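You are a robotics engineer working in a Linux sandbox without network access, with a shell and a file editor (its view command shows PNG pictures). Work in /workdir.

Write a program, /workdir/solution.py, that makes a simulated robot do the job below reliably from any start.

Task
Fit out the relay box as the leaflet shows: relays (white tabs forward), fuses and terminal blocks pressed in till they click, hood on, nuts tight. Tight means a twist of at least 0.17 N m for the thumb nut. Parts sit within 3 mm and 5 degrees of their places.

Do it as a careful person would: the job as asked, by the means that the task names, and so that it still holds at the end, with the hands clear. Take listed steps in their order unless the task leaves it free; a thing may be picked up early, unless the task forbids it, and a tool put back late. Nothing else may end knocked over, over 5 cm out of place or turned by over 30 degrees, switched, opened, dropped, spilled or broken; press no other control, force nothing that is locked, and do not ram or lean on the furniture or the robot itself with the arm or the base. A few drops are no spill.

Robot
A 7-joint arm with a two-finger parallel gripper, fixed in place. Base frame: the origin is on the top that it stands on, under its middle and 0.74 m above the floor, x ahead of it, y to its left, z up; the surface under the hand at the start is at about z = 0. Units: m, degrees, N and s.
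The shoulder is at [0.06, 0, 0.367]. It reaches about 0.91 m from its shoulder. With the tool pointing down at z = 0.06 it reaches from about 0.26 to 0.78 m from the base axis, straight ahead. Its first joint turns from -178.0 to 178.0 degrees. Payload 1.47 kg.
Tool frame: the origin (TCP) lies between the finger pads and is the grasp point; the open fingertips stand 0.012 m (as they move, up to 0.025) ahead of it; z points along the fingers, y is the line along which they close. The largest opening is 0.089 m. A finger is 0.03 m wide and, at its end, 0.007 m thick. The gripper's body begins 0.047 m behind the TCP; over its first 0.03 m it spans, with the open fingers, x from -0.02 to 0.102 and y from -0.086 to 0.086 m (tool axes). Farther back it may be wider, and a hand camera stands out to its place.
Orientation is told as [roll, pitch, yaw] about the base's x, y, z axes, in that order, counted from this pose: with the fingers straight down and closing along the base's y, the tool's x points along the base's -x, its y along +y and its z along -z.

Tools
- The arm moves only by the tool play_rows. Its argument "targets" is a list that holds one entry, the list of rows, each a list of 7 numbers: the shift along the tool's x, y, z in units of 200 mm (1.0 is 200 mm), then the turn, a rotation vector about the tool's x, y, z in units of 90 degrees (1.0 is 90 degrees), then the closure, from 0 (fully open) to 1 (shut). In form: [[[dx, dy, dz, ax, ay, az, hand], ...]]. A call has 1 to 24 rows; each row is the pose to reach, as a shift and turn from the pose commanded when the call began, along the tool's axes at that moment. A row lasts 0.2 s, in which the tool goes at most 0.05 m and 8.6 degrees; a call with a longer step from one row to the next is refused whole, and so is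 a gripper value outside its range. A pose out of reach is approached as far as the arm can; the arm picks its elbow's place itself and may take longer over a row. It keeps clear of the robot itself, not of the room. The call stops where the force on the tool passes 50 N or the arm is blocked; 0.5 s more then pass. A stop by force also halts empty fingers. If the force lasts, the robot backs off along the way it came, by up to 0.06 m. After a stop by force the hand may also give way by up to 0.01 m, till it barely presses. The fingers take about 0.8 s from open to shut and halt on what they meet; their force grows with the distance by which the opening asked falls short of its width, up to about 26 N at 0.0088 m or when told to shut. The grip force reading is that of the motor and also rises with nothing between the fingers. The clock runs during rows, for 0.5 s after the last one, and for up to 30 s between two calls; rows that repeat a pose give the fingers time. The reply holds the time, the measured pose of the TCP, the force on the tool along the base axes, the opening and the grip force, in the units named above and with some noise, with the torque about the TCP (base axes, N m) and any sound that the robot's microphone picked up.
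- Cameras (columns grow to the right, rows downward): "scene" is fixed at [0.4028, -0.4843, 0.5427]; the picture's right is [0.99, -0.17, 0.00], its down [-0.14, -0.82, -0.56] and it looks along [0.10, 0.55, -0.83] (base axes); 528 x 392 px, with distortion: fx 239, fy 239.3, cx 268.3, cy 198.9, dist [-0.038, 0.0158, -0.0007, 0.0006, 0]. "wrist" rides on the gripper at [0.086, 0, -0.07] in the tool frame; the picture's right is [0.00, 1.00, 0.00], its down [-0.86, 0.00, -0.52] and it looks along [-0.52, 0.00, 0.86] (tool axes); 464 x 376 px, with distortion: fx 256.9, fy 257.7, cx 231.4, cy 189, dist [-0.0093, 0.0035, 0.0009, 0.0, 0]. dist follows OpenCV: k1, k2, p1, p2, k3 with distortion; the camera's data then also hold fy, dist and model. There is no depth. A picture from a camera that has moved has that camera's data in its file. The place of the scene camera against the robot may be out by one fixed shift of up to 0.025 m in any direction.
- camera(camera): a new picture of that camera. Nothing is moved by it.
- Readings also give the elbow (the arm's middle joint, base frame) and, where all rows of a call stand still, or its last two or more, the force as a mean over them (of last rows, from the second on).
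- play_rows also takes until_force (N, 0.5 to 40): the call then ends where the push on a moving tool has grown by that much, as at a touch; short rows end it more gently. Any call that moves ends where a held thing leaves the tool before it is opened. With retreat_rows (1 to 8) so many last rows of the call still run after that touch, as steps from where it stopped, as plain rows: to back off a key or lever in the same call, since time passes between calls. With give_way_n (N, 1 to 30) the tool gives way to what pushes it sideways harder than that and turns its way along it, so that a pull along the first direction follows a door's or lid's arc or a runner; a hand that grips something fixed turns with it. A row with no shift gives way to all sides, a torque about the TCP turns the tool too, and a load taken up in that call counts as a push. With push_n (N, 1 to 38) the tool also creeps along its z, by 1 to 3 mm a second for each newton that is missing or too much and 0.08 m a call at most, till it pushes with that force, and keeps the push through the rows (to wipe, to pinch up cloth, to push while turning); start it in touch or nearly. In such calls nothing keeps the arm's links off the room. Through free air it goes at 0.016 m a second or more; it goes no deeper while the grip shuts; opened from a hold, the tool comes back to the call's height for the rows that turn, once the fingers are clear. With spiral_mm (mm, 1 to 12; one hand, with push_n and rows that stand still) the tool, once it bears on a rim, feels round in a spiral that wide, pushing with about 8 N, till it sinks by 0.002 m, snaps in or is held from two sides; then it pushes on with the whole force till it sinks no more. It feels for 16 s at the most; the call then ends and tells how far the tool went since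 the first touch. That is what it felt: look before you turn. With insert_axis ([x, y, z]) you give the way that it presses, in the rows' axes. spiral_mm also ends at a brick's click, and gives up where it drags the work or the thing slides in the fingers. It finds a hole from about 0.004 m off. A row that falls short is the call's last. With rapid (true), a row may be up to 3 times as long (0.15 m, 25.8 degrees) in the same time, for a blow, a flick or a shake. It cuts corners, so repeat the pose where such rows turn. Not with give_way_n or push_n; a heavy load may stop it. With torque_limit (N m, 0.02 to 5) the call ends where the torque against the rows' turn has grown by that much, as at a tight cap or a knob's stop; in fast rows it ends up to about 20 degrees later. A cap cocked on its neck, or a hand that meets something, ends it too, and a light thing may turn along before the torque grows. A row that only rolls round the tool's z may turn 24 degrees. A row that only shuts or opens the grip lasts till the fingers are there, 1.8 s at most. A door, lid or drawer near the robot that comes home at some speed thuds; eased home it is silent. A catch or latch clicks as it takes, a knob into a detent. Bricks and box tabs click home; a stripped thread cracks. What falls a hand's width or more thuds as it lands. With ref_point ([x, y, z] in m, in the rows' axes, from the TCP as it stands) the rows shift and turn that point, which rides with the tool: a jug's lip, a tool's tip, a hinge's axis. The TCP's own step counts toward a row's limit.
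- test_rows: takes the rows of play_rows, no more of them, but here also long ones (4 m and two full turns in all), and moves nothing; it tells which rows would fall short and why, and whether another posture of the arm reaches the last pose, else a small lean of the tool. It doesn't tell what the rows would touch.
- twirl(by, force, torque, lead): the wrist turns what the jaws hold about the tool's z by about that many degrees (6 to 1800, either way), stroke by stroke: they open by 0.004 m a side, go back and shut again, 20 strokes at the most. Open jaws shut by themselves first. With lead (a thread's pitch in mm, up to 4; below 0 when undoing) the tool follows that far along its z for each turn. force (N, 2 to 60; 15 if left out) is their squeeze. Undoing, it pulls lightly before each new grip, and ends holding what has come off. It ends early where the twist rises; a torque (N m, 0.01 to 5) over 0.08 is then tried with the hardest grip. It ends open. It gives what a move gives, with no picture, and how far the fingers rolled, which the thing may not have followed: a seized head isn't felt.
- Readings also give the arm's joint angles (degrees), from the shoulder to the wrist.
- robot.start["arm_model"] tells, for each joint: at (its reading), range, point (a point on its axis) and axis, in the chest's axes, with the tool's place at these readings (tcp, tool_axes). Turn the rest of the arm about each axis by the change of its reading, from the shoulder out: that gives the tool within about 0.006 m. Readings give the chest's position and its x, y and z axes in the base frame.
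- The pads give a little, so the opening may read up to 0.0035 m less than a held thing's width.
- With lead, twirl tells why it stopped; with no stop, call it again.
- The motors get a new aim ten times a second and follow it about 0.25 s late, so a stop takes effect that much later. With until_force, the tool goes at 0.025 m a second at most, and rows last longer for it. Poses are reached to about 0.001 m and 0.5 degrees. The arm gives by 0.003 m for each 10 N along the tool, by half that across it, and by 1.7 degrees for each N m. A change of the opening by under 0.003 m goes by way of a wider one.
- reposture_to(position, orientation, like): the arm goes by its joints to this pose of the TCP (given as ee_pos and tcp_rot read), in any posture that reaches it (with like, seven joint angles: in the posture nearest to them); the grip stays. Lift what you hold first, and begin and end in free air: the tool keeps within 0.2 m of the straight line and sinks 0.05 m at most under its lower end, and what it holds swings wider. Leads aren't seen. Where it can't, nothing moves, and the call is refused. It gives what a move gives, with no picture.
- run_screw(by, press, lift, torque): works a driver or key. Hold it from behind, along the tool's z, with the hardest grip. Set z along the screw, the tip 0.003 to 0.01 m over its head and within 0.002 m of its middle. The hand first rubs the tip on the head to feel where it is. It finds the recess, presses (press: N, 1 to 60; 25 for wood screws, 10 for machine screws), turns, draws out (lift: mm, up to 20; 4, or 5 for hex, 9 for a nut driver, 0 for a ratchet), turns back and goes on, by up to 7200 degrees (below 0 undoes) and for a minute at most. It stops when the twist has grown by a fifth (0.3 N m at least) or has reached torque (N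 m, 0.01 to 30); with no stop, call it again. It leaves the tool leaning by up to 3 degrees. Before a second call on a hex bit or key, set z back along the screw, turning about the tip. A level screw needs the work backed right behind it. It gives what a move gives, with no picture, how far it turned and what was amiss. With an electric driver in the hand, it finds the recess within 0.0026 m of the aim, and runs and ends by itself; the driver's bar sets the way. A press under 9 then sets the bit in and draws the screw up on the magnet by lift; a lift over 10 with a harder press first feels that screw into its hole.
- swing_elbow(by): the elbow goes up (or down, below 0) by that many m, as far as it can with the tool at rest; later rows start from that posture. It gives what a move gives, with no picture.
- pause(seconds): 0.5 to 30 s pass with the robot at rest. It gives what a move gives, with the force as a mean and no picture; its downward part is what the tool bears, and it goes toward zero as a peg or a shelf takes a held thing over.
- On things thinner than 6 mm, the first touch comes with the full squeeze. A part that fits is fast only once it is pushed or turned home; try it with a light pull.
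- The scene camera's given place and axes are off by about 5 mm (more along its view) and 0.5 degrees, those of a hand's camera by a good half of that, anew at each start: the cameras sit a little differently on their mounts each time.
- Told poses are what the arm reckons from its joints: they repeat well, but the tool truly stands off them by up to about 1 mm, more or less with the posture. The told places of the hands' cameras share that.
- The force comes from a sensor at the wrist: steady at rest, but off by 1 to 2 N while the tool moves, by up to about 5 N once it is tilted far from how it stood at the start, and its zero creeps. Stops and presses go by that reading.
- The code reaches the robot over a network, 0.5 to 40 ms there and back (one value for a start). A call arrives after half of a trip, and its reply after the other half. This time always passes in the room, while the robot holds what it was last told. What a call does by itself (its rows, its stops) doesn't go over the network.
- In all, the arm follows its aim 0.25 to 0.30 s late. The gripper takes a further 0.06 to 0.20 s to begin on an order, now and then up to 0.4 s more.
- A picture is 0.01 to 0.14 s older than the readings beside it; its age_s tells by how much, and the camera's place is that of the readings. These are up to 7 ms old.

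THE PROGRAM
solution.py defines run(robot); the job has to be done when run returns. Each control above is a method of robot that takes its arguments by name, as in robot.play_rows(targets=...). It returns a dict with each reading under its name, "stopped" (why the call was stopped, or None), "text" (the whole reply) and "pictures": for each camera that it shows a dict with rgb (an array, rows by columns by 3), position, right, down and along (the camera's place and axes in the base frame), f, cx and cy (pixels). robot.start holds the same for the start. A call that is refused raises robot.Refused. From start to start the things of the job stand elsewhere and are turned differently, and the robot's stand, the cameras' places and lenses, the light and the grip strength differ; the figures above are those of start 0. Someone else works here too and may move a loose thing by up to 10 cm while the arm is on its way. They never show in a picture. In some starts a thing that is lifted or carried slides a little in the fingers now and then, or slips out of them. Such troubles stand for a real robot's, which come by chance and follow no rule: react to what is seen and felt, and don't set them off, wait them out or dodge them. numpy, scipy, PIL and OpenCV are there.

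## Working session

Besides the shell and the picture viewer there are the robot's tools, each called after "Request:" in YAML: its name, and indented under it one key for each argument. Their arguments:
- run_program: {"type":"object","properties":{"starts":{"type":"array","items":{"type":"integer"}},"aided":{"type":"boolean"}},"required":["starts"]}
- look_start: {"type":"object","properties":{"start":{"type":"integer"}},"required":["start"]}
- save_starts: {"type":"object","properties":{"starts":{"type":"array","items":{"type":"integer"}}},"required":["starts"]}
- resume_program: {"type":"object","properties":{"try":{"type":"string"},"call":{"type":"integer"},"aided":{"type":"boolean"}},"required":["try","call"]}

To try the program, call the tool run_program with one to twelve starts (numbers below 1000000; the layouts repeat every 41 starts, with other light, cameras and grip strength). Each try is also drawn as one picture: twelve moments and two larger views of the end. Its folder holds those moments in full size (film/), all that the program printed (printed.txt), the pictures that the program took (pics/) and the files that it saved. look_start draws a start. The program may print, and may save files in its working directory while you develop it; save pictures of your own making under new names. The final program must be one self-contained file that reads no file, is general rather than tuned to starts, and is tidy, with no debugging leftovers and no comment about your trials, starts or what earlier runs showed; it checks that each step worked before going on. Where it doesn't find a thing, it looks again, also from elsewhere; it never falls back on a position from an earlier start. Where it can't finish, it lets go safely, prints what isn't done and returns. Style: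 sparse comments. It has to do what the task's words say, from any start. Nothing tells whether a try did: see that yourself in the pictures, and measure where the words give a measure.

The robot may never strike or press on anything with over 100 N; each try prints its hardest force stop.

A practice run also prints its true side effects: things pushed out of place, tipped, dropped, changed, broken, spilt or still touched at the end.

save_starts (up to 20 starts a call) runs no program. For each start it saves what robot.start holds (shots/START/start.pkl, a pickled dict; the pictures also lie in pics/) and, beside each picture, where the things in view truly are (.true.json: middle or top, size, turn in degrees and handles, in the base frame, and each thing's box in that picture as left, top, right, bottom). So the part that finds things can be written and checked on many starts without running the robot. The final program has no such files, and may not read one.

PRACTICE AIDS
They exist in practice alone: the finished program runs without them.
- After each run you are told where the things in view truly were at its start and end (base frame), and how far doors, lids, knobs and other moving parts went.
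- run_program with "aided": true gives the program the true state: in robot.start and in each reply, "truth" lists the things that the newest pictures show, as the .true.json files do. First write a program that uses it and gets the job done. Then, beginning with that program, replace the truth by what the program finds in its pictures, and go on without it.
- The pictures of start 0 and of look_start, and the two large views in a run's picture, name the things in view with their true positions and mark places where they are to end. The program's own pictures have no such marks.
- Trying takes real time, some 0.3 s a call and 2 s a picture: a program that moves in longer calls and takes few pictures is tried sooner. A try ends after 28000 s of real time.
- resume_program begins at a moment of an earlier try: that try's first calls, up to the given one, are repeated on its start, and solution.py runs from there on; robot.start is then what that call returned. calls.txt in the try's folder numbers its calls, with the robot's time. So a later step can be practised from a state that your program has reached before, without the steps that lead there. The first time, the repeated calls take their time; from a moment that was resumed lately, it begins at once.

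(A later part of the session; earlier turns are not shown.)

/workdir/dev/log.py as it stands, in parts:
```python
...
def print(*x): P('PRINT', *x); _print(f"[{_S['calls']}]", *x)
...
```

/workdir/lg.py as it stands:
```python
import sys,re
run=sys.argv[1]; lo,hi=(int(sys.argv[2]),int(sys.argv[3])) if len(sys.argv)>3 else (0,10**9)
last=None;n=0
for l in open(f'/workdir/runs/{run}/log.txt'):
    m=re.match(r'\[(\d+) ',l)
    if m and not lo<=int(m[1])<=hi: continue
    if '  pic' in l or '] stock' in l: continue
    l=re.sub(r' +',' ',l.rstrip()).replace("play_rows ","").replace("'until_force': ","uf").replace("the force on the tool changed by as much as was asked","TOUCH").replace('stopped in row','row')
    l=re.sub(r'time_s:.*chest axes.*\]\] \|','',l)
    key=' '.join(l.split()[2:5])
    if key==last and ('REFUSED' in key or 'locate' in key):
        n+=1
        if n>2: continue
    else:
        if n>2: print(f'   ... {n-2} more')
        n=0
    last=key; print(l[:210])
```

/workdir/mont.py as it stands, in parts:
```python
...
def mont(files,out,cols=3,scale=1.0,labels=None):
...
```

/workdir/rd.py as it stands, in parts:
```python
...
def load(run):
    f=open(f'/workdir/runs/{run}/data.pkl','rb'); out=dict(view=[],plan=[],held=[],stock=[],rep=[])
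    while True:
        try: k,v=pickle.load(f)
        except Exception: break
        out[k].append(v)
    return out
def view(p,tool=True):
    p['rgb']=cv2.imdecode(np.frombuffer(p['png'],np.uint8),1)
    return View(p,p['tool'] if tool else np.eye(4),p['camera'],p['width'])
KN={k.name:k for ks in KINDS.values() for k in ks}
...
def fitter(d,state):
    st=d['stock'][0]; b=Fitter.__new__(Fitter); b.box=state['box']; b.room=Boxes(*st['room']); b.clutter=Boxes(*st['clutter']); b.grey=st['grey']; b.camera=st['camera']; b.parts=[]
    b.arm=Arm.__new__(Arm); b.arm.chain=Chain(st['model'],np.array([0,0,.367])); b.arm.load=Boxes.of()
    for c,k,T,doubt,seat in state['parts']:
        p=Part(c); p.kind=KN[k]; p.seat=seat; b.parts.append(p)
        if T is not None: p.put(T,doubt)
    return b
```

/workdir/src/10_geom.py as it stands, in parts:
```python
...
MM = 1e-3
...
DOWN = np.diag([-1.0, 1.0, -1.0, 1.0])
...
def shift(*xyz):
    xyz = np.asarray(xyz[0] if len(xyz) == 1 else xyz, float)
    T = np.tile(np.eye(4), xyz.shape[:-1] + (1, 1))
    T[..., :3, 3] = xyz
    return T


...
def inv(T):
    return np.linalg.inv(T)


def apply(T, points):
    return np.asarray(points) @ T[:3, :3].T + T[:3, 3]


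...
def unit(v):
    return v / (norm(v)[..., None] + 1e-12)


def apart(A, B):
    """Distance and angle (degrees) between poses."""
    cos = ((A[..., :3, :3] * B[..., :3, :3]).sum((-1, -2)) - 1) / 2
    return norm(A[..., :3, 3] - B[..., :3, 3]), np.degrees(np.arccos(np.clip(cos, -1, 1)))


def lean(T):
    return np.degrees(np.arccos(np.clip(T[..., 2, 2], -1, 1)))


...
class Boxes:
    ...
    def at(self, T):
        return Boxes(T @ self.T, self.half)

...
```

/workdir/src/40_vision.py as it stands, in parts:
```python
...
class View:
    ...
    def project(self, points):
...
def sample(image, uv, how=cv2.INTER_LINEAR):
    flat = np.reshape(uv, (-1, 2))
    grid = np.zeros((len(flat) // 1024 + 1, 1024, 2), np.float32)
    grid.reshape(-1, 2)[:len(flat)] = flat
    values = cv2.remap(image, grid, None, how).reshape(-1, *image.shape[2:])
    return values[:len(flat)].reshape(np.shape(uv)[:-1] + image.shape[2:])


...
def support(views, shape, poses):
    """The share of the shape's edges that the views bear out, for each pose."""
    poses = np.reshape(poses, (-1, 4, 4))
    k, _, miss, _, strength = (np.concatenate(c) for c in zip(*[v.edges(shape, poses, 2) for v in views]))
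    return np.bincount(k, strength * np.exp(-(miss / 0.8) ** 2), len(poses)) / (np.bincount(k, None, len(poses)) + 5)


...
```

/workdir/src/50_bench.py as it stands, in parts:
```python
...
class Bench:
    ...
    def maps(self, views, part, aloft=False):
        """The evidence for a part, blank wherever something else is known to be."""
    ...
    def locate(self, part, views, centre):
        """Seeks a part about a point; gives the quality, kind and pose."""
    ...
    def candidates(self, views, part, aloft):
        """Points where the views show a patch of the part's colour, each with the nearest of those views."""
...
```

```bash
cd /workdir; cat rd.py t_route.py t_47.py; python lg.py 017_start44 600 630; python lg.py 017_start67 470 515
```

```text
from lib import *
def load(run):
    f=open(f'/workdir/runs/{run}/data.pkl','rb'); out=dict(view=[],plan=[],held=[],stock=[],rep=[])
    while True:
        try: k,v=pickle.load(f)
        except Exception: break
        out[k].append(v)
    return out
def view(p,tool=True):
    p['rgb']=cv2.imdecode(np.frombuffer(p['png'],np.uint8),1)
    return View(p,p['tool'] if tool else np.eye(4),p['camera'],p['width'])
KN={k.name:k for ks in KINDS.values() for k in ks}
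class A: pass
def fitter(d,state):
    st=d['stock'][0]; b=Fitter.__new__(Fitter); b.box=state['box']; b.room=Boxes(*st['room']); b.clutter=Boxes(*st['clutter']); b.grey=st['grey']; b.camera=st['camera']; b.parts=[]
    b.arm=Arm.__new__(Arm); b.arm.chain=Chain(st['model'],np.array([0,0,.367])); b.arm.load=Boxes.of()
    for c,k,T,doubt,seat in state['parts']:
        p=Part(c); p.kind=KN[k]; p.seat=seat; b.parts.append(p)
        if T is not None: p.put(T,doubt)
    return b
from rd import *
d=load(sys.argv[1]); st=[p for p in d['plan'] if p['call']==int(sys.argv[2])][0]; b=fitter(d,st); p=b.parts[st['part']]
m,where=b.plan(p); arm=b.arm; a=lifted(p.pose@m.grasp); print(where,'first',m.first,'second',m.second)
arm.aim=a; arm.joints=arm.chain.solve(a,m.first,10)[0][0]; arm.width=m.width; held=inv(m.grasp); arm.load=p.kind.shape.solid.at(held).grown(MM); p.pose=None
g=raised(m.goal@m.grasp); print('from',a[:3,3]*1e3,arm.joints,'to',g[:3,3]*1e3,'ends',arm.outline().gap([a,g],b.obstacles(),.02)*1e3, arm.chain.gap(np.array([arm.joints,m.second]),b.obstacles())*1e3)
R=[]
for n in range(3):
    t=time.time(); legs=arm.route(g,m.second,b.obstacles(),R); print('route %.1f'%(time.time()-t)); q0=arm.joints
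    for T,q in legs:
        print('   ',T[:3,3]*1e3,'tilt %.0f'%lean(T@DOWN),q)
        if q is None: q0=arm.chain.solve(T,q0,20)[0][0]
        else: pair=np.r_[q0,q]; q0=q
    R.append(pair)
from rd import *
np.set_printoptions(precision=0)
d=load('016_start47'); st=[s for s in d['plan'] if s['call']==138][0]; b=fitter(d,st); p=b.parts[st['part']]
print([(t['name'],t['size'],apply(inv(b.box),t['centre']).round(4).tolist()) for v in d['view'] for t in v['truth'] if 'feeder' in t['name']][:1])
m,w=b.plan(p); arm=b.arm; ob=b.obstacles(); ch=arm.chain
v=[v for v in d['view'] if v['call']<=138][-1]; arm.aim=v['tool']; arm.width=m.opening; arm.joints=ch.solve(arm.aim)[0][0]
g=backed(p.pose@m.grasp); print(arm.joints,m.first,g[:3,3]*1e3,arm.outline().gap([arm.aim,g],ob,.03)*1e3,ch.gap(np.array([arm.joints,m.first]),ob)*1e3)
out=unit((g[:3,3]-ch.points[0])*[1,1,0])
for h,a in ((0.13, 0), (0.18, 0), (0.15, 0.07), (0.24, 0), (0.2, -0.08), (0.22, 0.12), (0.08, 0.12), (0.32, 0.04)):
    T=shift(a*out+max(h-g[2,3],0)*UP)@g; q,c=ch.solve(T,m.first,20); print(h,a,q,c,ch.gap(q[0],ob)*1e3,arm.outline().gap(between(g,T,10),ob,.02).min()*1e3)
try: print([(T[:3,3]*1e3,q) for T,q in arm.route(g,m.first,ob,[])])
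except Trouble as e: print(e)
[600 949s] in hand [0. 0. 0. 0. 0. 0.] w12.0
[602 952s] {uf3} [ 0.3 17.4 124.8] F [-0.1 -0.2 -1.6] w12.0
[603 955s] {uf3} [ 0.2 17.3 106.2] F [ 0.1 0.2 -1.8] w12.0 row 11: TOUCH; t
[604 956s] pause {'seconds': 0.8} [ 0.3 17.3 105.9] F [ 0.4 0. -1.7] w12.0
[604 956s] proud -0.6 off [ 0.2 0.4 -0.6 0.1 0.1 0.1]
[604 956s] proud -0.6 off [ 0.2 0.4 -0.6 0.1 0.1 0.1]
[611 968s] locate black nut q0.66 [-282.9 -56.5 17.9] lean 0 2 from 1
[611 968s] PLAN black nut seat c8 w24+8 tilt 0/0 [-282.9 -56.5 17.9] -> [-87. 17. 84.]
[614 975s] shown black nut 0.63 s0.73 [-0.3 -0.3 0. 0. -0. -0. ]
[616 978s] {uf4} [-282.9 -57. 38.9] F [ 0.2 -0.3 -0.3] w32.0
[618 981s] took w24.8 [-0.3 0. 0.3 0. -0.1 -0. ]
[619 983s] PRINT black nut: no clear way
[620 985s] pause {'seconds': 1} [-282.3 -56.5 180.7] F [ 0.4 0.2 -0.3] w24.8
[622 992s] {uf3} [-280.1 40. 38.5] F [-0.4 -0.5 0.6] w24.8 row 24: TOUCH; t
[629 1002s] locate black nut q0.72 [-280. 40.4 17.6] lean 0 2 from 5
[470 750s] locate black nut q0.67 [-132.1 -176.1 16.7] lean 0 2 from 0
[470 750s] PLAN black nut seat c6 w24+8 tilt 0/0 [-132.1 -176.1 16.7] -> [-87. 17. 84.]
[473 753s] shown black nut 0.71 s0.72 [-0. 0.3 0. 0. 0. -0. ]
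[475 757s] {uf4} [-131.5 -175.7 37.2] F [0.5 0.3 0.6] w32.0
[477 759s] took w24.4 [-0.7 0. -0.1 -0.1 0.2 0.1]
[480 762s] in hand [0. 0. 0. 0. 0. 0.] w24.4
[482 765s] {uf3} [-86.1 18.2 118.7] F [0.3 0. 0.8] w24.4
[483 767s] {uf3} [-86.1 18.5 113.4] F [0.3 0. 0.8] w24.4 row 5: TOUCH; th
[484 768s] pause {'seconds': 0.8} [-86.1 18.5 113.4] F [0.3 0.2 0.7] w24.4
[484 768s] proud 8.8 off [ 0.4 0.9 8.8 0.1 0.1 -0.2]
[485 786s] {'push_n': 5, 'spiral_mm': 4} [-87.6 16.8 110.3] F [ 1.6 -1.2 4.9] w24.4 [-0.0014, 0.0001, -0.0002]
[485 786s] proud 5.7 off [-0.9 -0.7 5.7 0.5 -0.3 0. ]
[486 848s] twirl {'by': 1800, 'force': 15, 'torque': 0.25, 'lead': 1.0} [-87.7 16.4 107.9] F [0.9 0.1 0.8] w37.6 [1110.0, 7]
[487 908s] twirl {'by': 1800, 'force': 15, 'torque': 0.25, 'lead': 1.0} [-87.6 16.5 106.3] F [0.7 0. 1.2] w37.6 [900.0, 6]
[488 940s] twirl {'by': 1800, 'force': 15, 'torque': 0.25, 'lead': 1.0} [-87.3 16.9 105.4] F [0.5 0.2 0.9] w37.0 the twist at the wrist rose to the torque asked for [183.0, 4]
[495 949s] locate black nut q0.39 [-169.6 -60.4 17.1] lean 0 2 from 2
[495 949s] locate black nut q0.10 [-175.6 -44.4 16.8] lean 0 1 from 14
[495 949s] locate black nut q0.04 [-53.5 -15.4 86.2] lean 93 2 from 51
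   ... 12 more
[505 977s] PRINT black nut: no way to grasp it
[509 983s] locate black nut q0.40 [-87.8 16.3 84.2] lean 0 2 from 0
[511 988s] locate black nut q0.41 [-87.7 16.4 84.1] lean 0 3 from 0
[511 988s] locate black nut q0.64 [-169.1 -60.1 17.2] lean 0 2 from 11
   ... 1 more
[515 994s] PLAN black nut seat c6 w24+8 tilt 0/0 [-169.1 -60. 17. ] -> [87. 17. 84.]
```

```bash
cd /workdir; python lg.py 017_start48 315 385;  python lg.py 017_start56 270 325
```

```text
[316 499s] {uf3} [53.9 -6. 76.3] F [-0.1 0.3 -0.1] w11.5
[317 503s] {'push_n': 25, 'spiral_mm': 4} [54.5 -4.9 65.8] F [-0.3 0.5 0.6] w11.5 row 3: it sank and bears again, or is held from two sides; the c snap [-0.0001, -0.0006, -0.0056]
[324 511s] locate green 5 q0.67 [ 69.7 -108.1 24.8] lean 0 2 from 1
[324 511s] PLAN 5-way block seat c4 w13+8 tilt 0/0 [ 69.7 -108.1 24.8] -> [ 29. -53. 45.5]
[327 518s] shown 5-way block 0.99 s0.59 [ 0.5 -0. -0. 0. 0. 0.4]
[329 521s] {uf4} [ 69.4 -107.7 43.4] F [0.1 0.4 0.1] w20.8
[332 525s] PRINT 5-way block: the grasp missed
[337 530s] locate green 4 q-0.39 [ 66. -105.1 22.5] lean 129 2 from 5
[337 530s] locate green 5 q0.83 [ -7.9 -104.7 14.6] lean 90 2 from 6
[341 544s] locate green 5 q0.78 [ -8. -104.2 14.9] lean 90 2 from 1
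[341 544s] PLAN 5-way block table c7 w27+8 tilt 0/0 [ -8. -104.2 14.9] -> [ 140. -340. 6.7]
[345 554s] shown 5-way block 1.0 s0.69 [-0.2 -0.3 -0. 0. -0. 0. ]
[347 558s] {uf4} [ 0.3 -108.7 34. ] F [0.1 0.3 0. ] w35.3
[349 561s] took w27.3 [ 0.1 0. 0. -0.2 -0.1 -0. ]
[353 565s] in hand [0. 0. 0. 0. 0. 0.] w27.3
[355 569s] {uf3} [ 146.2 -345.9 29.8] F [ 0.2 0.4 -0.2] w27.3
[356 570s] {uf2} [ 146.4 -346.6 26. ] F [-0.1 0.3 0.2] w27.3 row 6: TOUCH; th
[363 579s] locate green 5 q0.76 [ 140.1 -340. 6.8] lean 90 2 from 0
[363 579s] PLAN 5-way block stand c11 w27+8 tilt 45/45 [ 140.1 -340. 6.8] -> [ 195. -110. 25.5]
[368 590s] shown 5-way block 0.89 s0.68 [-0.1 -0. -0. -0. -0. 0.1]
[370 593s] {uf4} [ 129.8 -330.2 29.2] F [ 0.1 0.2 -0.2] w35.7
[372 596s] took w27.3 [ 0.1 0. -0.2 0.2 -0.2 -0.1]
[374 598s] {} [ 158.7 -297.3 192.5] F [-0.2 0.1 -0.4] w26.0 thud
[375 600s] reposture_to {} [ 163.4 -292.1 179.1] F [ 0.3 0.2 -0.4] w0.0 the held thing left the tool; the commanded pose is now the measured one
[375 600s] swing False [-46. 17. -11. 150. 92. -37. -15.] [-76. 21. -12. 133. 71. 53. 34.]
[375 600s] PRINT 5-way block: the held thing left the tool; the commanded pose is now the measured one
[376 601s] pause {'seconds': 1} [ 163.2 -292.1 179.5] F [ 0.4 0.3 -0.1] w0.0
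[381 608s] locate green 5 q0.84 [ 289. -351.9 5.9] lean 90 2 from 5
[385 615s] locate green 5 q0.77 [ 288.5 -351.6 6.6] lean 90 2 from 1
[385 615s] PLAN 5-way block stand c13 w27+8 tilt 50/40 [ 288.5 -351.6 6.6] -> [ 195. -110. 25.5]
[273 454s] locate white fuse q0.72 [ 197.2 -196.3 7.5] lean 98 2 from 1
[273 454s] PLAN white fuse stand c13 w28+8 tilt 53/45 [ 197.2 -196.3 7.5] -> [215. -20. 28.]
[278 462s] shown white fuse 0.96 s0.62 [-0.1 -0.6 -0. -0. 0. -0.1]
[280 465s] {uf4} [ 187.5 -212.5 29. ] F [-0.4 0.3 0.2] w36.0
[282 468s] took w27.9 [ 0.1 0. 0.1 -0.2 -0. 0.1]
[285 472s] REFUSED reposture_to it found no way there; nothing moved [-99.7 24.1 19.8 116.6 -79.6 -38.6 -25.9] [-14.4 51.3 -9.4 69.3 23.2 102.7 18. ]
[291 480s] in hand [-3.9 0. -3.9 0. 0. 0. ] w27.9
[293 484s] {uf3} [239.5 -19.8 55.5] F [0.4 0. 1. ] w27.9 row 5: TOUCH; th
[294 485s] pause {'seconds': 0.8} [239.4 -20. 55.5] F [ 0.2 -0.1 0.7] w27.9
[294 485s] proud 17.5 off [ 0.4 0.1 17.5 -0. 0.2 0. ]
[295 490s] {'push_n': 5, 'spiral_mm': 4} [241.4 -20.8 47.7] F [-0.2 0.3 1.5] w27.9 row 3: it sank and bears again, or is held from two sides; the c [0.0003, -0.0019, -0.008]
[295 490s] proud 10.0 off [ 2.3 -0.4 10. 0.1 0.8 -0.7]
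[297 491s] in hand [-3.6 0. -3.5 0. 0. 0. ] w27.9
[299 494s] {uf3} [239.2 -19.9 56. ] F [0.3 0.2 0.7] w27.9 row 3: TOUCH; th
[300 495s] pause {'seconds': 0.8} [239.3 -20. 56. ] F [0.2 0.1 0.7] w27.9
[300 495s] proud 22.9 off [ 0.3 0.2 22.9 0.2 -0. -0.2]
[301 499s] {'push_n': 5, 'spiral_mm': 4} [241.1 -19.1 47.6] F [0. 0.2 1.3] w27.9 row 3: it sank and bears again, or is held from two sides; the c [0.0012, -0.0007, -0.008]
[301 499s] proud 14.7 off [ 2.1 0.8 14.7 -0. 0.5 0.3]
[303 500s] in hand [-3.9 0. -3.9 0. 0. 0. ] w27.9
[305 503s] {uf3} [240.3 -20.3 47.9] F [ 0.9 -1.2 0.6] w27.9 row 4: TOUCH; th
[306 505s] pause {'seconds': 0.8} [240.2 -20.2 48. ] F [ 2.5 -1.7 -0.4] w27.9
[306 505s] proud 20.2 off [ 1.1 -0.3 20.2 0.1 -0.5 0.3]
[307 522s] {'push_n': 5, 'spiral_mm': 4} [243.1 -21.7 47.5] F [ 2. -0.5 3.2] w27.9 [0.001, -0.003, -0.0005]
[307 522s] proud 20.2 off [ 4.1 -0.8 20.2 -0.4 0.6 -2.1]
[309 523s] in hand [-1.4 0. -1.4 0. 0. 0. ] w27.9
[309 523s] PRINT white fuse: it would not go on
[310 525s] pause {'seconds': 1} [241.7 -22. 70.8] F [-0.1 -0.3 -0.3] w27.9
[313 534s] {uf3} [ 260.2 -340.3 37.4] F [-0.4 0.5 0.7] w27.9 row 24: TOUCH; t
[321 544s] locate white fuse q0.68 [ 249.2 -334. 5.7] lean 90 2 from 3
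[325 549s] locate white fuse q-0.10 [ 260.4 -349.6 10.5] lean 180 2 from 20
```

```bash
cd /workdir; python lg.py 017_start44 283 310 | cut -c1-150;  python lg.py 017_start68 465 492 | cut -c1-150; python lg.py 017_start50 175 195 | cut -c1-150; grep -c REFUSED runs/017_*/log.txt; grep -h "END cpu" runs/017_*/log.txt
```

```text
[283 462s] {uf3} [240.8 -19.4 48.7] F [-1.2 0.5 1.1] w27.5
[284 463s] {uf3} [240.8 -19.9 44.5] F [-1.3 0.4 1.8] w27.5 row 5: TOUCH; th
[285 465s] pause {'seconds': 0.8} [240.9 -20.1 44.5] F [-1.5 0.2 1.6] w27.5
[285 465s] proud 7.7 off [ 0.3 -0.1 7.7 0.1 -0. 0. ]
[286 472s] {'push_n': 5, 'spiral_mm': 4} [244. -18.2 37.9] F [-1.2 0. 1.7] w27.5 row 3: it sank and bears again, or is held from two sides; the c [0.0
[286 472s] proud 1.4 off [ 3.5 1.1 1.4 -0.3 -0.6 -1.3]
[288 475s] PLAN yellow fuse seat c4 w12+8 tilt 0/0 [265. -20. 28.] -> [-18. -3. 48.]
[293 481s] shown yellow fuse -0.99 s0.17 [ 0.3 0.2 -0. 0. 0. 0.1]
[293 481s] PRINT yellow fuse: it is no longer where it was
[298 486s] locate yellow fuse q0.67 [292. -22. 17.9] lean 87 2 from 29
[298 486s] locate yellow fuse q0.53 [292.9 -21.3 16.3] lean 63 2 from 5
[302 494s] locate yellow fuse q0.51 [291.9 -22. 13.8] lean 87 2 from 3
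   ... 1 more
[304 499s] locate white fuse q0.66 [299.5 5.3 13.5] lean 87 3 from 1
[304 499s] PLAN yellow fuse table c9 w28+8 tilt 15/0 [291.6 -21.2 17.1] -> [ 199.9 -240.1 6. ]
[307 507s] shown yellow fuse 0.84 s0.44 [-0.7 -0.3 0. 0. -0. 0.5]
[309 511s] {uf4} [287.6 -29. 42.4] F [-0.8 0.1 -0.1] w35.5
[470 744s] swing True [-18. 0. -3. 168. -0. 26. -1.] [ 41. 1. -61. 168. 2. 26. -2.]
[471 744s] locate green 5 q0.85 [ -53.8 -218.7 6.4] lean 90 2 from 0
[471 744s] PLAN 5-way block stand c12 w27+8 tilt 40/50 [ -53.8 -218.7 6.4] -> [ 195. -110. 25.5]
[475 750s] shown 5-way block -0.7 s0.15 [-0.3 -0.2 -0. 0. 0. -0. ]
[475 750s] PRINT 5-way block: it is no longer where it was
[476 752s] {uf8} [ -28. -263.9 98. ] F [-0.3 1.4 0.5] w35.2
[482 761s] locate green 5 q-0.21 [ -69. -227.2 15.7] lean 76 2 from 20
[482 761s] locate green 5 q0.87 [ -94.6 -262.3 6.7] lean 90 2 from 4
[488 774s] locate green 5 q0.85 [ -94.4 -262.4 6.5] lean 90 2 from 0
[488 774s] PLAN 5-way block anyhow c9 w25+8 tilt 30/30 [ -94.4 -262.4 6.5] -> [ 200. -260. 6.6]
[491 781s] shown 5-way block 1.0 s0.77 [-0. -0. -0. 0. -0. 0.]
[176 285s] locate yellow fuse q0.74 [ 179.8 -299.7 5.8] lean 90 2 from 0
[176 285s] PLAN yellow fuse stand c11 w28+8 tilt 40/50 [ 179.8 -299.7 5.8] -> [265. -20. 28.]
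[180 291s] shown yellow fuse 0.97 s0.60 [-0.7 -0.1 0. 0. -0. -0.1]
[182 294s] {uf4} [ 187.8 -299.4 31. ] F [ 0. -0.5 0.1] w36.3
[184 297s] PRINT yellow fuse: it slipped out of the fingers
[185 298s] pause {'seconds': 1} [ 201. -300. 68.] F [-0.4 -0.3 0.1] w0.0
[186 299s] {} [ 202.4 -299.9 69.1] F [ 0.1 -0.4 0.9] w0.0 row 1: the held thing left the tool; the commanded pose is now t
[186 299s] PRINT yellow fuse: row 1: the held thing left the tool; the commanded pose is now the measured one
[192 306s] locate yellow fuse q0.73 [ 161.7 -299.8 5.8] lean 90 2 from 2
runs/017_start41/log.txt:4
runs/017_start44/log.txt:7
runs/017_start48/log.txt:6
runs/017_start50/log.txt:4
runs/017_start51/log.txt:5
runs/017_start52/log.txt:3
runs/017_start56/log.txt:3
runs/017_start60/log.txt:4
runs/017_start62/log.txt:3
runs/017_start64/log.txt:6
runs/017_start67/log.txt:2
runs/017_start68/log.txt:3
[471 1027s] END cpu 83 []
[699 1413s] END cpu 132 []
[630 1289s] END cpu 116 []
[482 1025s] END cpu 92 []
[608 1226s] END cpu 115 []
[819 1618s] END cpu 151 ['black nut', 'black nut']
[637 1028s] END cpu 121 ['hood', 'black nut', 'black nut']
[513 1148s] END cpu 117 []
[469 1046s] END cpu 86 []
[496 1072s] END cpu 84 []
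[535 1165s] END cpu 133 []
[650 1305s] END cpu 112 []
```

```bash
cd /workdir; cat t_held.py t_slide.py | head -60; grep -h "in hand" runs/017_*/log.txt | grep -v "\[-\?0\. *-\?0\. *-\?0\. *-\?0\. *-\?0\. *-\?0\.\]" | wc -l;  for r in runs/017_*; do grep -A3 "in hand" $r/log.txt | grep -A3 -E "in hand \[[^]]*[1-9]" | grep -E "in hand|proud|push_n" | sed "s/^/${r#runs/017_start} /" | cut -c1-100 | grep -v "in hand \[0. 0. 0. 0. 0. 0.\]"; done | head -70
```

```text
from rd import *
ims=[]; D={}; L=[]
for a in sys.argv[2:]:
    s,i=a.split(':'); d=D.setdefault(s,None) or load(f'{sys.argv[1]}_start{s}'); D[s]=d; h=d['held'][int(i)]
    v=view(d['view'][h['n']],False); k=KN[h['kind']]; T=h['prior']
    c=v.project(T[:3,3]); o=np.clip(v.image,0,255).astype(np.uint8)[:,:,::-1]; s=3.0 if k is not HOOD else 1.2; r=np.array([126,165])/s
    M=np.array([[s,0,-(c[0]-r[0])*s],[0,s,-(c[1]-r[1])*s]],float)
    o=cv2.warpAffine(o,M,(252,330),flags=cv2.INTER_CUBIC)
    for T,col in ((h['found'],(0,255,255)),(h['prior'],(255,0,255))):
        for q in (v.seen(k.shape,T[None])[3]-c+r)*s: cv2.circle(o,(int(q[0]*16),int(q[1]*16)),14,col,-1,cv2.LINE_AA,4)
    ims.append(o); L.append(a)
mont(ims,'v/m.png',5,1,L)
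from rd import *
np.set_printoptions(precision=1)
def mid(k,T): return apply(T,(k.corners.max(0)+k.corners.min(0))/2)
for run in sys.argv[1:]:
    d=load(run)
    for i,h in enumerate(d['held']):
        p=d['view'][h['n']]; k=KN[h['kind']]; tool=p['tool']
        t=min((t for t in p['truth'] if 'size' in t and (t['size'][0]<.05 or 'hood' in t['name'])),key=lambda t:norm(mid(k,tool@h['prior'])-t['centre']))
        e0=(np.array(t['centre'])-mid(k,tool@h['prior']))@tool[:3,:3]*1e3; e1=(np.array(t['centre'])-mid(k,tool@h['found']))@tool[:3,:3]*1e3
        a0=t['tilt']-lean(tool@h['prior']); a1=t['tilt']-lean(tool@h['found'])
        if norm(e0)>2.2 or norm(e1)>2.2 or abs(a0)>3: print(run[-2:],i,p['call'],h['colour'],'g',-tool[2,:3],'true-prior',e0,'%.0f'%a0,'| true-found',e1,'%.0f'%a1)
16
44 [148 253s]   in hand [-1.9  0.  -1.6  0.   0.   0. ] w28.0
50 [55 107s]   in hand [0. 0. 4. 0. 0. 0.] w16.1
50 [58 114s]      play_rows {'push_n': 25, 'spiral_mm': 4} [-53.7  42.6  75.8] F [-0.2 -1.2  0.5] w1
50 [444 664s]   in hand [ 0.   0.  -2.5  0.   0.   0. ] w24.0
51 [54 102s]   in hand [-0.  0. -2.  0.  0.  0.] w16.1
51 [57 109s]      play_rows {'push_n': 25, 'spiral_mm': 4} [-53.7  43.1  71.6] F [ 0.1 -0.6  0.2] w1
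52 [521 986s]   in hand [-0.   0.   4.5  0.   0.   0. ] w24.8
52 [524 990s]   proud 28.3 off [-7.3  0.7 28.3 -0.2  0.7  0.7]
52 [604 1152s]   in hand [0.  0.  2.5 0.  0.  0. ] w25.5
52 [607 1156s]   proud 28.6 off [-6.2  0.9 28.6 -0.2  0.5  0.6]
52 [628 1191s]   in hand [-0.   0.   2.5  0.   0.   0. ] w24.8
52 [631 1195s]   proud 26.5 off [-6.7  0.6 26.5 -0.2  0.5  0.7]
52 [655 1240s]   in hand [0. 0. 4. 0. 0. 0.] w24.8
52 [658 1244s]   proud 28.4 off [-5.   1.1 28.4  0.1  0.5  0.6]
52 [661 1249s]   in hand [0.  0.  6.5 0.  0.  0. ] w15.0
56 [291 480s]   in hand [-3.9  0.  -3.9  0.   0.   0. ] w27.9
56 [294 485s]   proud 17.5 off [ 0.4  0.1 17.5 -0.   0.2  0. ]
56 [297 491s]   in hand [-3.6  0.  -3.5  0.   0.   0. ] w27.9
56 [300 495s]   proud 22.9 off [ 0.3  0.2 22.9  0.2 -0.  -0.2]
56 [303 500s]   in hand [-3.9  0.  -3.9  0.   0.   0. ] w27.9
56 [306 505s]   proud 20.2 off [ 1.1 -0.3 20.2  0.1 -0.5  0.3]
56 [309 523s]   in hand [-1.4  0.  -1.4  0.   0.   0. ] w27.9
60 [408 653s]   in hand [0. 0. 2. 0. 0. 0.] w12.9
60 [411 658s]      play_rows {'push_n': 25, 'spiral_mm': 4} [ 28.2 -53.   66.4] F [ 0.4  0.2 -0.3] w
68 [279 461s]   in hand [1.2 0.  1.6 0.  0.  0. ] w27.5
68 [439 695s]   in hand [-0.  0.  2.  0.  0.  0.] w12.8
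68 [442 700s]      play_rows {'push_n': 25, 'spiral_mm': 4} [-74.6 -52.5  66.4] F [-0.4  0.9  1.3] w
```

```bash
cd /workdir; export OMP_NUM_THREADS=1 OPENBLAS_NUM_THREADS=1; python - <<'E'
from rd import *
a=[]
for s in (44,50,51,56,60,68):
    d=load(f'017_start{s}')
    for i,h in enumerate(d['held']):
        if apart(h['prior'],h['found'])[0]>1e-4: a.append(f'{s}:{i}')
print(' '.join(a)); open('/tmp/a.txt','w').write(' '.join(a))
E
python t_held.py 017 $(cut -d' ' -f1-10 /tmp/a.txt)
```

```text
44:5 50:1 50:18 51:1 56:11 56:12 56:13 56:14 60:17 68:12 68:19
```

View /workdir/v/m.png

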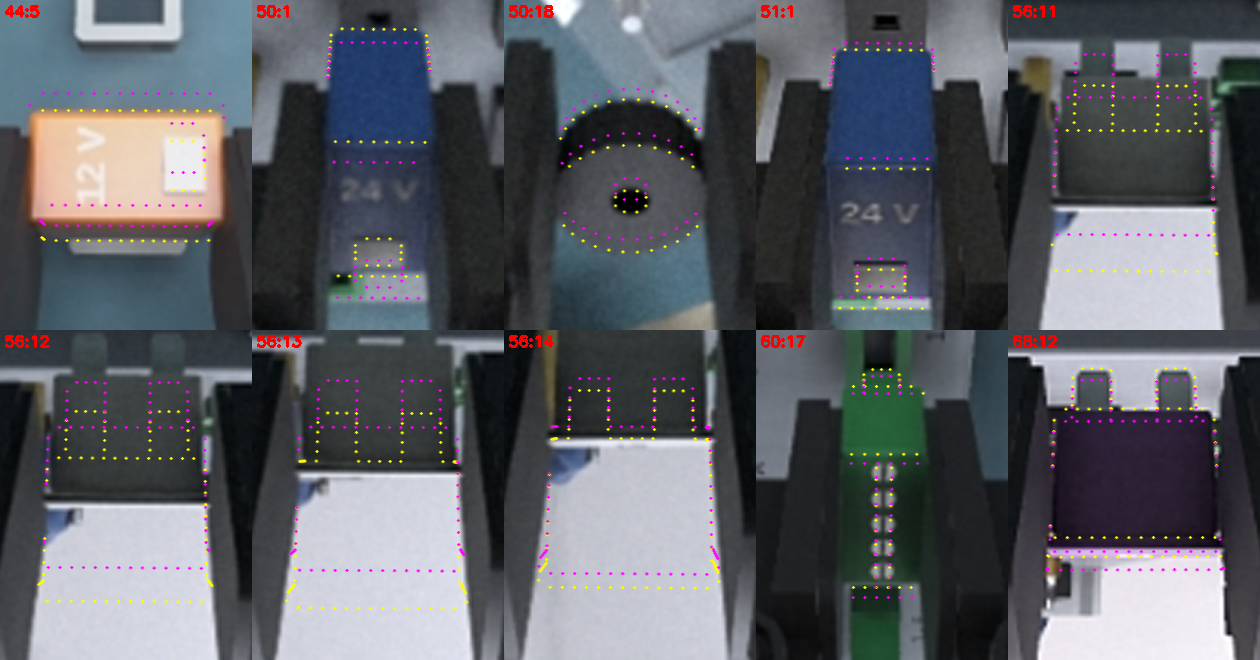

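```bash
cd /workdir; export OMP_NUM_THREADS=1 OPENBLAS_NUM_THREADS=1; cat sub.py; cat > t_white.py <<'E'
from rd import *
import glob
np.set_printoptions(precision=1,suppress=True)
for run in sorted(glob.glob('runs/01[67]_*')):
    d=load(run[5:])
    for i,h in enumerate(d['held']):
        if h['colour']!='white': continue
        p=d['view'][h['n']]; v=view(p,False); k=KN[h['kind']]; held=h['prior']
        ray, down = unit(held[:3, 3] - v.eye), unit(-p['tool'][2, :3] * [1, 0, 1]); across=np.cross(ray,[0,1,0])
        s=np.arange(-8, 16.1, 0.5); slid = shift(s[:, None] * MM * (down if abs(down @ across) > 0.5 else across)) @ held
        m=support([v],k.shape,slid)-np.abs(s)*.015
        print(run[-7:],i,'tilt %.0f'%lean(p['tool']@DOWN),'edges only %.1f'%s[m.argmax()],'%.2f %.2f'%(m.max(),m[16]),'was',(h['found']-held)[:3,3]*1e3)
E
python t_white.py; python t_route.py 017_start44 611 2>&1 | tail -12
```

```text
def sub(f,a,b):
    f=f if '/' in f else [p for p in __import__('glob').glob('/workdir/src/'+f+'*')][0]
    s=open(f).read(); assert s.count(a)==1,(f,a,s.count(a)); open(f,'w').write(s.replace(a,b))
def swap(f,a,b,new):
    f=[p for p in __import__('glob').glob('/workdir/src/'+f+'*')][0]
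    s=open(f).read(); i=s.index(a); j=s.index(b,i) if b else len(s); open(f,'w').write(s[:i]+new+s[j:])
start42 16 tilt 15 edges only 0.0 0.50 0.50 was [0. 0. 0.]
start42 17 tilt 45 edges only 0.0 0.65 0.65 was [0. 0. 0.]
start42 18 tilt 0 edges only -1.0 0.45 0.29 was [0. 0. 0.]
start43 16 tilt 45 edges only 0.5 0.58 0.47 was [0. 0. 0.]
start43 17 tilt 0 edges only -0.5 0.57 0.48 was [0. 0. 0.]
start45 11 tilt 0 edges only -0.5 0.45 0.41 was [-2.2 -0.2  1.9]
start45 12 tilt 30 edges only 0.0 0.49 0.49 was [-0.2 -0.1  0. ]
start45 13 tilt 0 edges only 2.0 0.60 0.44 was [ 0.4 -0.1  1.4]
start46 11 tilt 0 edges only 0.0 0.59 0.59 was [0. 0. 0.]
start46 12 tilt 50 edges only 0.5 0.58 0.54 was [-1.5  0.1  3.8]
start46 13 tilt 43 edges only 0.0 0.83 0.83 was [0. 0. 0.]
start46 14 tilt 43 edges only 0.0 0.83 0.83 was [0. 0. 0.]
start46 15 tilt 43 edges only 0.0 0.83 0.83 was [0. 0. 0.]
start46 16 tilt 50 edges only 0.0 0.68 0.68 was [-1.3  0.   4.1]
start46 17 tilt 43 edges only 0.0 0.77 0.77 was [0. 0. 0.]
start46 18 tilt 43 edges only 0.0 0.74 0.74 was [0. 0. 0.]
start46 19 tilt 43 edges only 0.0 0.74 0.74 was [0. 0. 0.]
start46 20 tilt 50 edges only 0.0 0.63 0.63 was [-1.7  0.   4.5]
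start46 21 tilt 43 edges only 0.0 0.80 0.80 was [0. 0. 0.]
start46 22 tilt 35 edges only 0.0 0.67 0.67 was [0. 0. 0.]
start46 23 tilt 0 edges only 0.0 0.60 0.60 was [0. 0. 0.]
start47 11 tilt 40 edges only 0.0 0.51 0.51 was [0. 0. 0.]
start47 12 tilt 0 edges only -0.5 0.47 0.47 was [0. 0. 0.]
start49 9 tilt 50 edges only 1.0 0.58 0.30 was [ 1.2  0.  -0.6]
start49 10 tilt 0 edges only -1.0 0.44 0.31 was [0. 0. 0.]
start41 11 tilt 50 edges only 0.5 0.70 0.28 was [0. 0. 0.]
start41 12 tilt 0 edges only 0.0 0.49 0.49 was [0. 0. 0.]
start44 17 tilt 5 edges only 0.0 0.38 0.38 was [0. 0. 0.]
start44 18 tilt 45 edges only 0.5 0.72 0.35 was [0. 0. 0.]
start44 19 tilt 0 edges only 0.0 0.50 0.50 was [0. 0. 0.]
start48 12 tilt 50 edges only 0.0 0.58 0.58 was [0. 0. 0.]
start48 13 tilt 0 edges only -1.0 0.38 0.15 was [0. 0. 0.]
start50 11 tilt 30 edges only 0.5 0.46 0.34 was [0. 0. 0.]
start50 12 tilt 0 edges only -0.5 0.52 0.43 was [0. 0. 0.]
start51 12 tilt 10 edges only 0.0 0.50 0.50 was [0. 0. 0.]
start51 13 tilt 40 edges only 0.0 0.61 0.61 was [0. 0. 0.]
start51 14 tilt 0 edges only -1.0 0.58 0.45 was [0. 0. 0.]
start52 12 tilt 45 edges only 0.5 0.65 0.45 was [0. 0. 0.]
start52 13 tilt 0 edges only 0.0 0.47 0.47 was [0. 0. 0.]
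start56 11 tilt 45 edges only 3.5 0.40 0.23 was [-3.9  0.  -3.9]
start56 12 tilt 46 edges only 8.5 0.29 0.15 was [-3.6  0.  -3.5]
start56 13 tilt 45 edges only 13.5 0.23 0.17 was [-3.9  0.  -3.9]
start56 14 tilt 46 edges only -2.0 0.23 0.19 was [-1.4  0.  -1.4]
start56 15 tilt 50 edges only 0.5 0.58 0.41 was [0. 0. 0.]
start56 16 tilt 0 edges only -1.0 0.56 0.48 was [0. 0. 0.]
start60 12 tilt 10 edges only 0.5 0.63 0.46 was [0. 0. 0.]
start60 13 tilt 0 edges only -0.5 0.44 0.37 was [0. 0. 0.]
start62 12 tilt 0 edges only 0.0 0.41 0.41 was [0. 0. 0.]
start64 11 tilt 50 edges only 0.0 0.62 0.62 was [0. 0. 0.]
start64 12 tilt 0 edges only -0.5 0.42 0.31 was [0. 0. 0.]
start67 12 tilt 25 edges only -1.0 0.41 0.35 was [0. 0. 0.]
start67 13 tilt 30 edges only 0.0 0.66 0.66 was [0. 0. 0.]
start67 14 tilt 0 edges only 0.0 0.64 0.64 was [0. 0. 0.]
start68 14 tilt 50 edges only 0.5 0.54 0.50 was [0. 0. 0.]
start68 15 tilt 5 edges only 0.0 0.60 0.60 was [0. 0. 0.]
start68 16 tilt 35 edges only 0.0 0.62 0.62 was [0. 0. 0.]
start68 17 tilt 0 edges only 0.0 0.57 0.57 was [0. 0. 0.]
seat first [100.04   4.35 -55.98 171.63  31.19   6.97 158.  ] second [ 11.33   6.43  -3.63 144.31   0.73  29.08  22.  ]
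from [263.1  138.83  78.16] [100.05   4.35 -55.99 171.63  31.19   6.97 158.  ] to [453.38  52.57 144.93] ends [20. 20.] [  6.1  130.32]
route 0.1
    [263.1  138.83 180.  ] tilt 0 None
    [453.38  52.57 144.93] tilt 0 [ 11.33   6.43  -3.63 144.31   0.73  29.08  22.  ]
route 0.1
    [263.1  138.83 180.  ] tilt 0 None
    [453.38  52.57 180.  ] tilt 0 [ 35.69   0.99 -28.03 143.37   0.71  35.56  22.  ]
    [453.38  52.57 144.93] tilt 0 None
route 0.1
    [320.89 178.33 150.  ] tilt 0 None
    [453.38  52.57 144.93] tilt 0 [ 11.33   6.43  -3.63 144.31   0.73  29.08  22.  ]
```

```bash
cd /workdir; export OMP_NUM_THREADS=1 OPENBLAS_NUM_THREADS=1; cat t_pic.py; grep -E "^\[(49[0-9]|50[0-9]) " runs/017_start67/log.txt | cut -c1-130; python t_pic.py 017_start67 492 495 498 501 504 505
```

```text
from rd import *
d=load(sys.argv[1]); ims=[]; L=[]
for c in map(int,sys.argv[2:]):
    p=[p for p in d['view'] if p['call']>=c][0]; v=view(p); im=np.clip(v.image,0,255).astype(np.uint8)[:,:,::-1].copy()
    st=[s for s in d['plan'] if s['call']<=p['call']]
    if st and 'take' in p['who']:
        b=fitter(d,st[-1]); part=b.parts[st[-1]['part']]
        for q in v.seen(part.kind.shape,part.pose[None])[3]: cv2.circle(im,(int(q[0]*16),int(q[1]*16)),8,(255,0,255),-1,cv2.LINE_AA,4)
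    ims.append(im[40:330,70:394]); L.append(p['call'])
mont(ims,'v/m.png',4,1,L)
[493 947s]   pic 90 ['recover', 'look', 'snap']
[495 949s]   pic 91 ['recover', 'look', 'snap']
[495 949s]   locate black nut q0.39 [-169.6  -60.4   17.1] lean 0 2 from 2
[495 949s]   locate black nut q0.10 [-175.6  -44.4   16.8] lean 0 1 from 14
[495 949s]   locate black nut q0.04 [-53.5 -15.4  86.2] lean 93 2 from 51
[495 949s]   locate black nut q0.31 [ 12.2 -26.7  86.4] lean 90 2 from 30
[495 949s]   locate black nut q0.31 [ 13.1 -27.2  86.5] lean 90 2 from 51
[495 949s]   locate black nut q0.41 [-56.3  29.7  84.8] lean 48 1 from 50
[495 949s]   locate black nut q0.26 [ 10. -31.  82.] lean 0 2 from 36
[497 960s]   pic 92 ['inspect', 'look', 'snap']
[499 962s]   pic 93 ['inspect', 'look', 'snap']
[499 962s]   locate black nut q0.04 [-52.4  16.5  85.8] lean 90 2 from 14
[499 962s]   locate black nut q0.23 [ 7.4  7.8 86.2] lean 90 1 from 52
[499 962s]   locate black nut q0.30 [-19.3   0.4  83.1] lean 0 1 from 51
[499 962s]   locate black nut q0.31 [-86.7  40.9  86.3] lean 90 1 from 23
[499 962s]   locate black nut q0.24 [101.5   5.6  84.6] lean 53 1 from 10
[499 962s]   locate black nut q0.40 [-87.6  16.2  84. ] lean 0 2 from 37
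[501 971s]   pic 94 ['inspect', 'look', 'snap']
[503 974s]   pic 95 ['inspect', 'look', 'snap']
[503 974s]   locate black nut q0.41 [-87.5  16.4  84.2] lean 0 2 from 0
[505 977s]   pic 96 ['inspect', 'look', 'snap']
[505 977s]   locate black nut q0.41 [-87.6  16.3  84.1] lean 0 3 from 0
[505 977s] PRINT black nut: no way to grasp it
[507 981s]   pic 97 ['inspect', 'look', 'snap']
[509 983s]   pic 98 ['inspect', 'look', 'snap']
[509 983s]   locate black nut q0.40 [-87.8  16.3  84.2] lean 0 2 from 0
```

View /workdir/v/m.png

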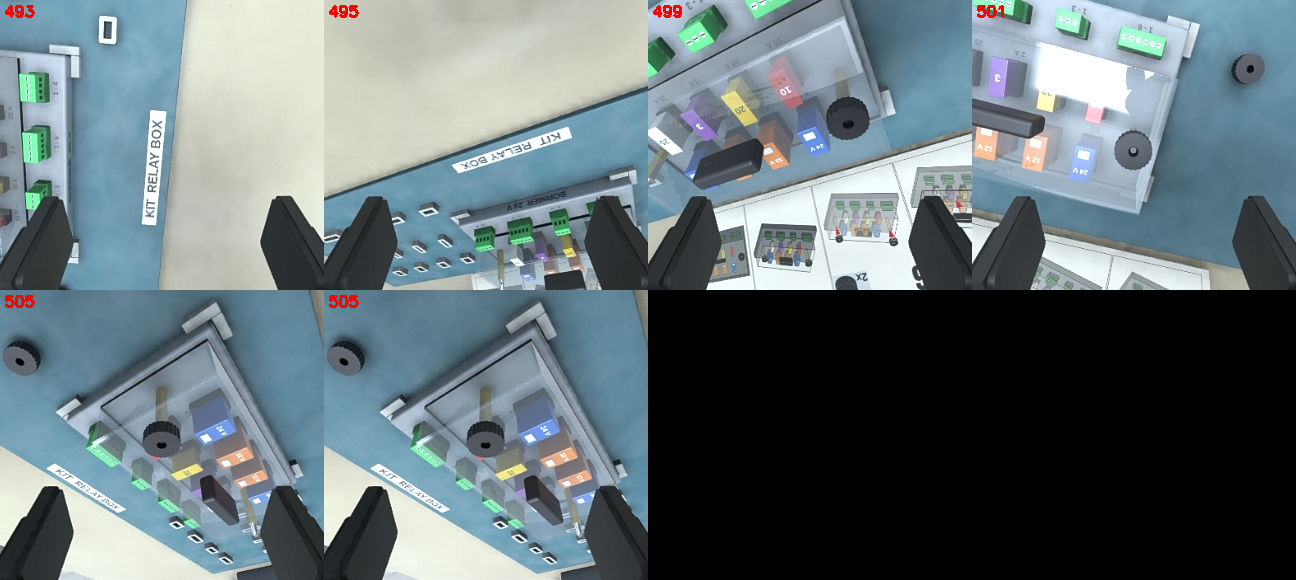

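```bash
cd /workdir; grep -E "black|hood" runs/017_start67/log.txt | cut -c1-130 | head -24
```

```text
[18 23s] stock hood [-245.2   24.7   66.8] lean 0
[18 23s] stock black nut [-132.2 -176.1   16.7] lean 0
[18 23s] stock black nut [  22.3 -169.3   22. ] lean 118
[67 128s]   shown black nut -0.95 s0.26 [0. 0. 0. 0. 0. 0.]
[67 128s]   locate black nut q0.24 [  22.4 -161.5   21.1] lean 76 2 from 8
[67 128s]   locate black nut q0.12 [-198.1  -45.5   20.9] lean 94 1 from 16
[67 128s]   locate black nut q0.28 [-169.5  -59.8   17. ] lean 0 1 from 9
[67 128s]   locate black nut q0.28 [-126.8  -39.8   19.4] lean 52 1 from 32
[67 128s]   locate black nut q0.28 [-384.2 -212.4   11.8] lean 90 1 from 15
[67 128s]   locate black nut q0.09 [-351.4 -210.4   11.8] lean 90 1 from 25
[67 128s]   locate black nut q-0.03 [-92.9 -76.8  38.7] lean 90 1 from 14
[448 715s]   locate hood hood q0.64 [-245.2   24.9   66.3] lean 1 2 from 1
[448 715s] PLAN hood seat c4 w12+8 tilt 1/0 [-245.2   24.9   66.3] -> [-0. 17. 87.]
[451 719s]   shown hood 0.9 s0.76 [ 0.   0.  -0.   0.   0.  -0.2]
[470 750s]   locate black nut q0.67 [-132.1 -176.1   16.7] lean 0 2 from 0
[470 750s] PLAN black nut seat c6 w24+8 tilt 0/0 [-132.1 -176.1   16.7] -> [-87.  17.  84.]
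[473 753s]   shown black nut 0.71 s0.72 [-0.   0.3  0.   0.   0.  -0. ]
[495 949s]   locate black nut q0.39 [-169.6  -60.4   17.1] lean 0 2 from 2
[495 949s]   locate black nut q0.10 [-175.6  -44.4   16.8] lean 0 1 from 14
[495 949s]   locate black nut q0.04 [-53.5 -15.4  86.2] lean 93 2 from 51
[495 949s]   locate black nut q0.31 [ 12.2 -26.7  86.4] lean 90 2 from 30
[495 949s]   locate black nut q0.31 [ 13.1 -27.2  86.5] lean 90 2 from 51
[495 949s]   locate black nut q0.41 [-56.3  29.7  84.8] lean 48 1 from 50
[495 949s]   locate black nut q0.26 [ 10. -31.  82.] lean 0 2 from 36
```

```bash
cd /workdir; export OMP_NUM_THREADS=1 OPENBLAS_NUM_THREADS=1; cat > t_67.py <<'E'
from rd import *
np.set_printoptions(precision=1,suppress=True)
d=load('017_start67'); st=d['stock'][0]; b=fitter(d,st); p=[p for p in b.parts if p.colour=='black'][1]; p.pose=p.last=None
V=[]
for q in d['view'][:9]:
    q['camera']=st['camera']; V.append(view(q))
for c,near in b.candidates(V,p,False):
    q,k,T=b.locate(p,near,c); print(apply(inv(b.box),c)*1e3,[V.index(v) for v in near],'%.2f'%q,apply(inv(b.box),T[:3,3])*1e3)
ims=[]; c=b.at(-169.6,-60.4,17); M=b.maps(V,p)
for v,m in zip(V,M):
    u=v.project(c)
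    if not (0<u[0]<464 and 0<u[1]<376): continue
    s=3; A=np.array([[s,0,-(u[0]-35)*s],[0,s,-(u[1]-35)*s]],float)
    a=cv2.warpAffine(np.clip(v.image,0,255).astype(np.uint8)[:,:,::-1].copy(),A,(210,210)); e=cv2.warpAffine(((m[...,0]+1)*127).astype(np.uint8),A,(210,210))
    ims.append(np.vstack([a,np.dstack([e]*3)])); print(V.index(v),sample(v.tints,u+[3,3])-b.grey)
mont(ims,'v/m.png',6,1,list(range(len(ims))))
E
python t_67.py 2>&1 | tail -20
```

```text
[-169.  -62.   18.] [8, 0, 2] 0.50 [-169.1  -60.1   17. ]
[-430. -197.   18.] [1] 0.33 [-465.7 -204.9   11.8]
0 [-0.3 -0.   0. ]
1 [-0.4 -0.   0. ]
2 [-2.   0.   0.1]
5 [-1.3  0.   0.1]
7 [-0.3 -0.   0. ]
8 [ 0. -0.  0.]
```

View /workdir/v/m.png

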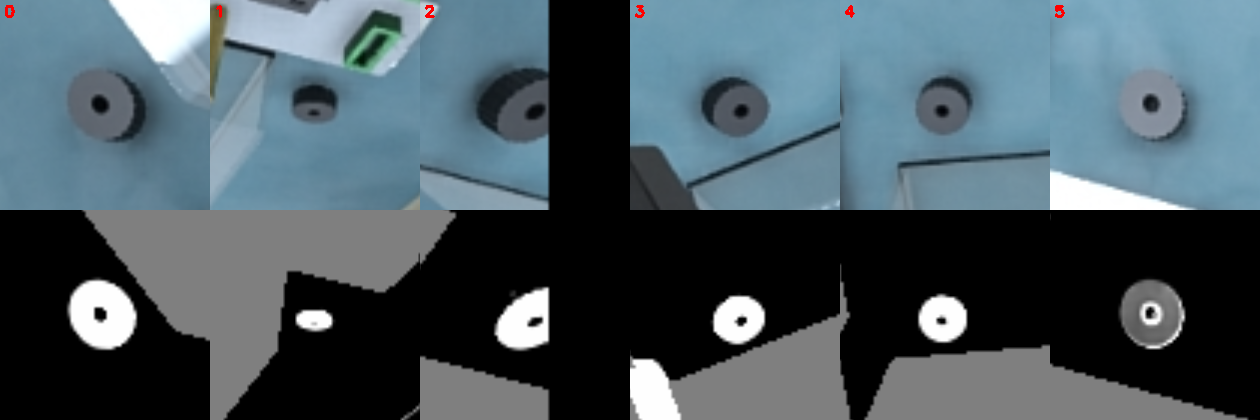

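```bash
cd /workdir; export OMP_NUM_THREADS=1 OPENBLAS_NUM_THREADS=1; grep stock runs/017_start67/log.txt | cut -c1-100; sed -i 's/c=b.at(-169.6,-60.4,17)/c=b.at(22,-169,20)/; s/p.pose=p.last=None/p.pose=p.last=None; b.parts[-1].pose=None/' t_67.py; python t_67.py 2>&1 | tail -20
```

```text
[18 23s] stock hood [-245.2   24.7   66.8] lean 0
[18 23s] stock blue relay [ -0.1 104.1  29.7] lean 0
[18 23s] stock blue relay [ 247.1 -144.3   29.9] lean 0
[18 23s] stock orange relay [  70.9 -189.4   21.5] lean 0
[18 23s] stock orange relay [ 363.8 -146.1   30. ] lean 0
[18 23s] stock 5-way block [ 133.2 -173.    24.3] lean 0
[18 23s] stock 4-way block [212.9  23.   24.6] lean 0
[18 23s] stock 6-way block [ -21.3 -205.5   15.9] lean 0
[18 23s] stock 3-way block [ 204.1 -173.2   24.5] lean 0
[18 23s] stock red fuse [169.6 -71.   13.4] lean 87
[18 23s] stock yellow fuse [ -32.8 -120.1   13.2] lean 87
[18 23s] stock purple fuse [275.7 -82.4  14. ] lean 90
[18 23s] stock black nut [-132.2 -176.1   16.7] lean 0
[18 23s] stock black nut [  22.3 -169.3   22. ] lean 118
[18 23s] stock white fuse [308.4 111.3  13.8] lean 87
[-169.  -62.   18.] [8, 0, 2] 0.50 [-169.1  -60.1   17. ]
[-430. -197.   18.] [1] 0.33 [-465.7 -204.9   11.8]
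0 [-0.8  0.1  0. ]
1 [ 0.4 -0.1 -0.1]
4 [ 0.3 -0.  -0. ]
5 [ 0.6 -0.1 -0.1]
6 [-0.4 -0.  -0.1]
7 [ 0.3 -0.  -0. ]
```

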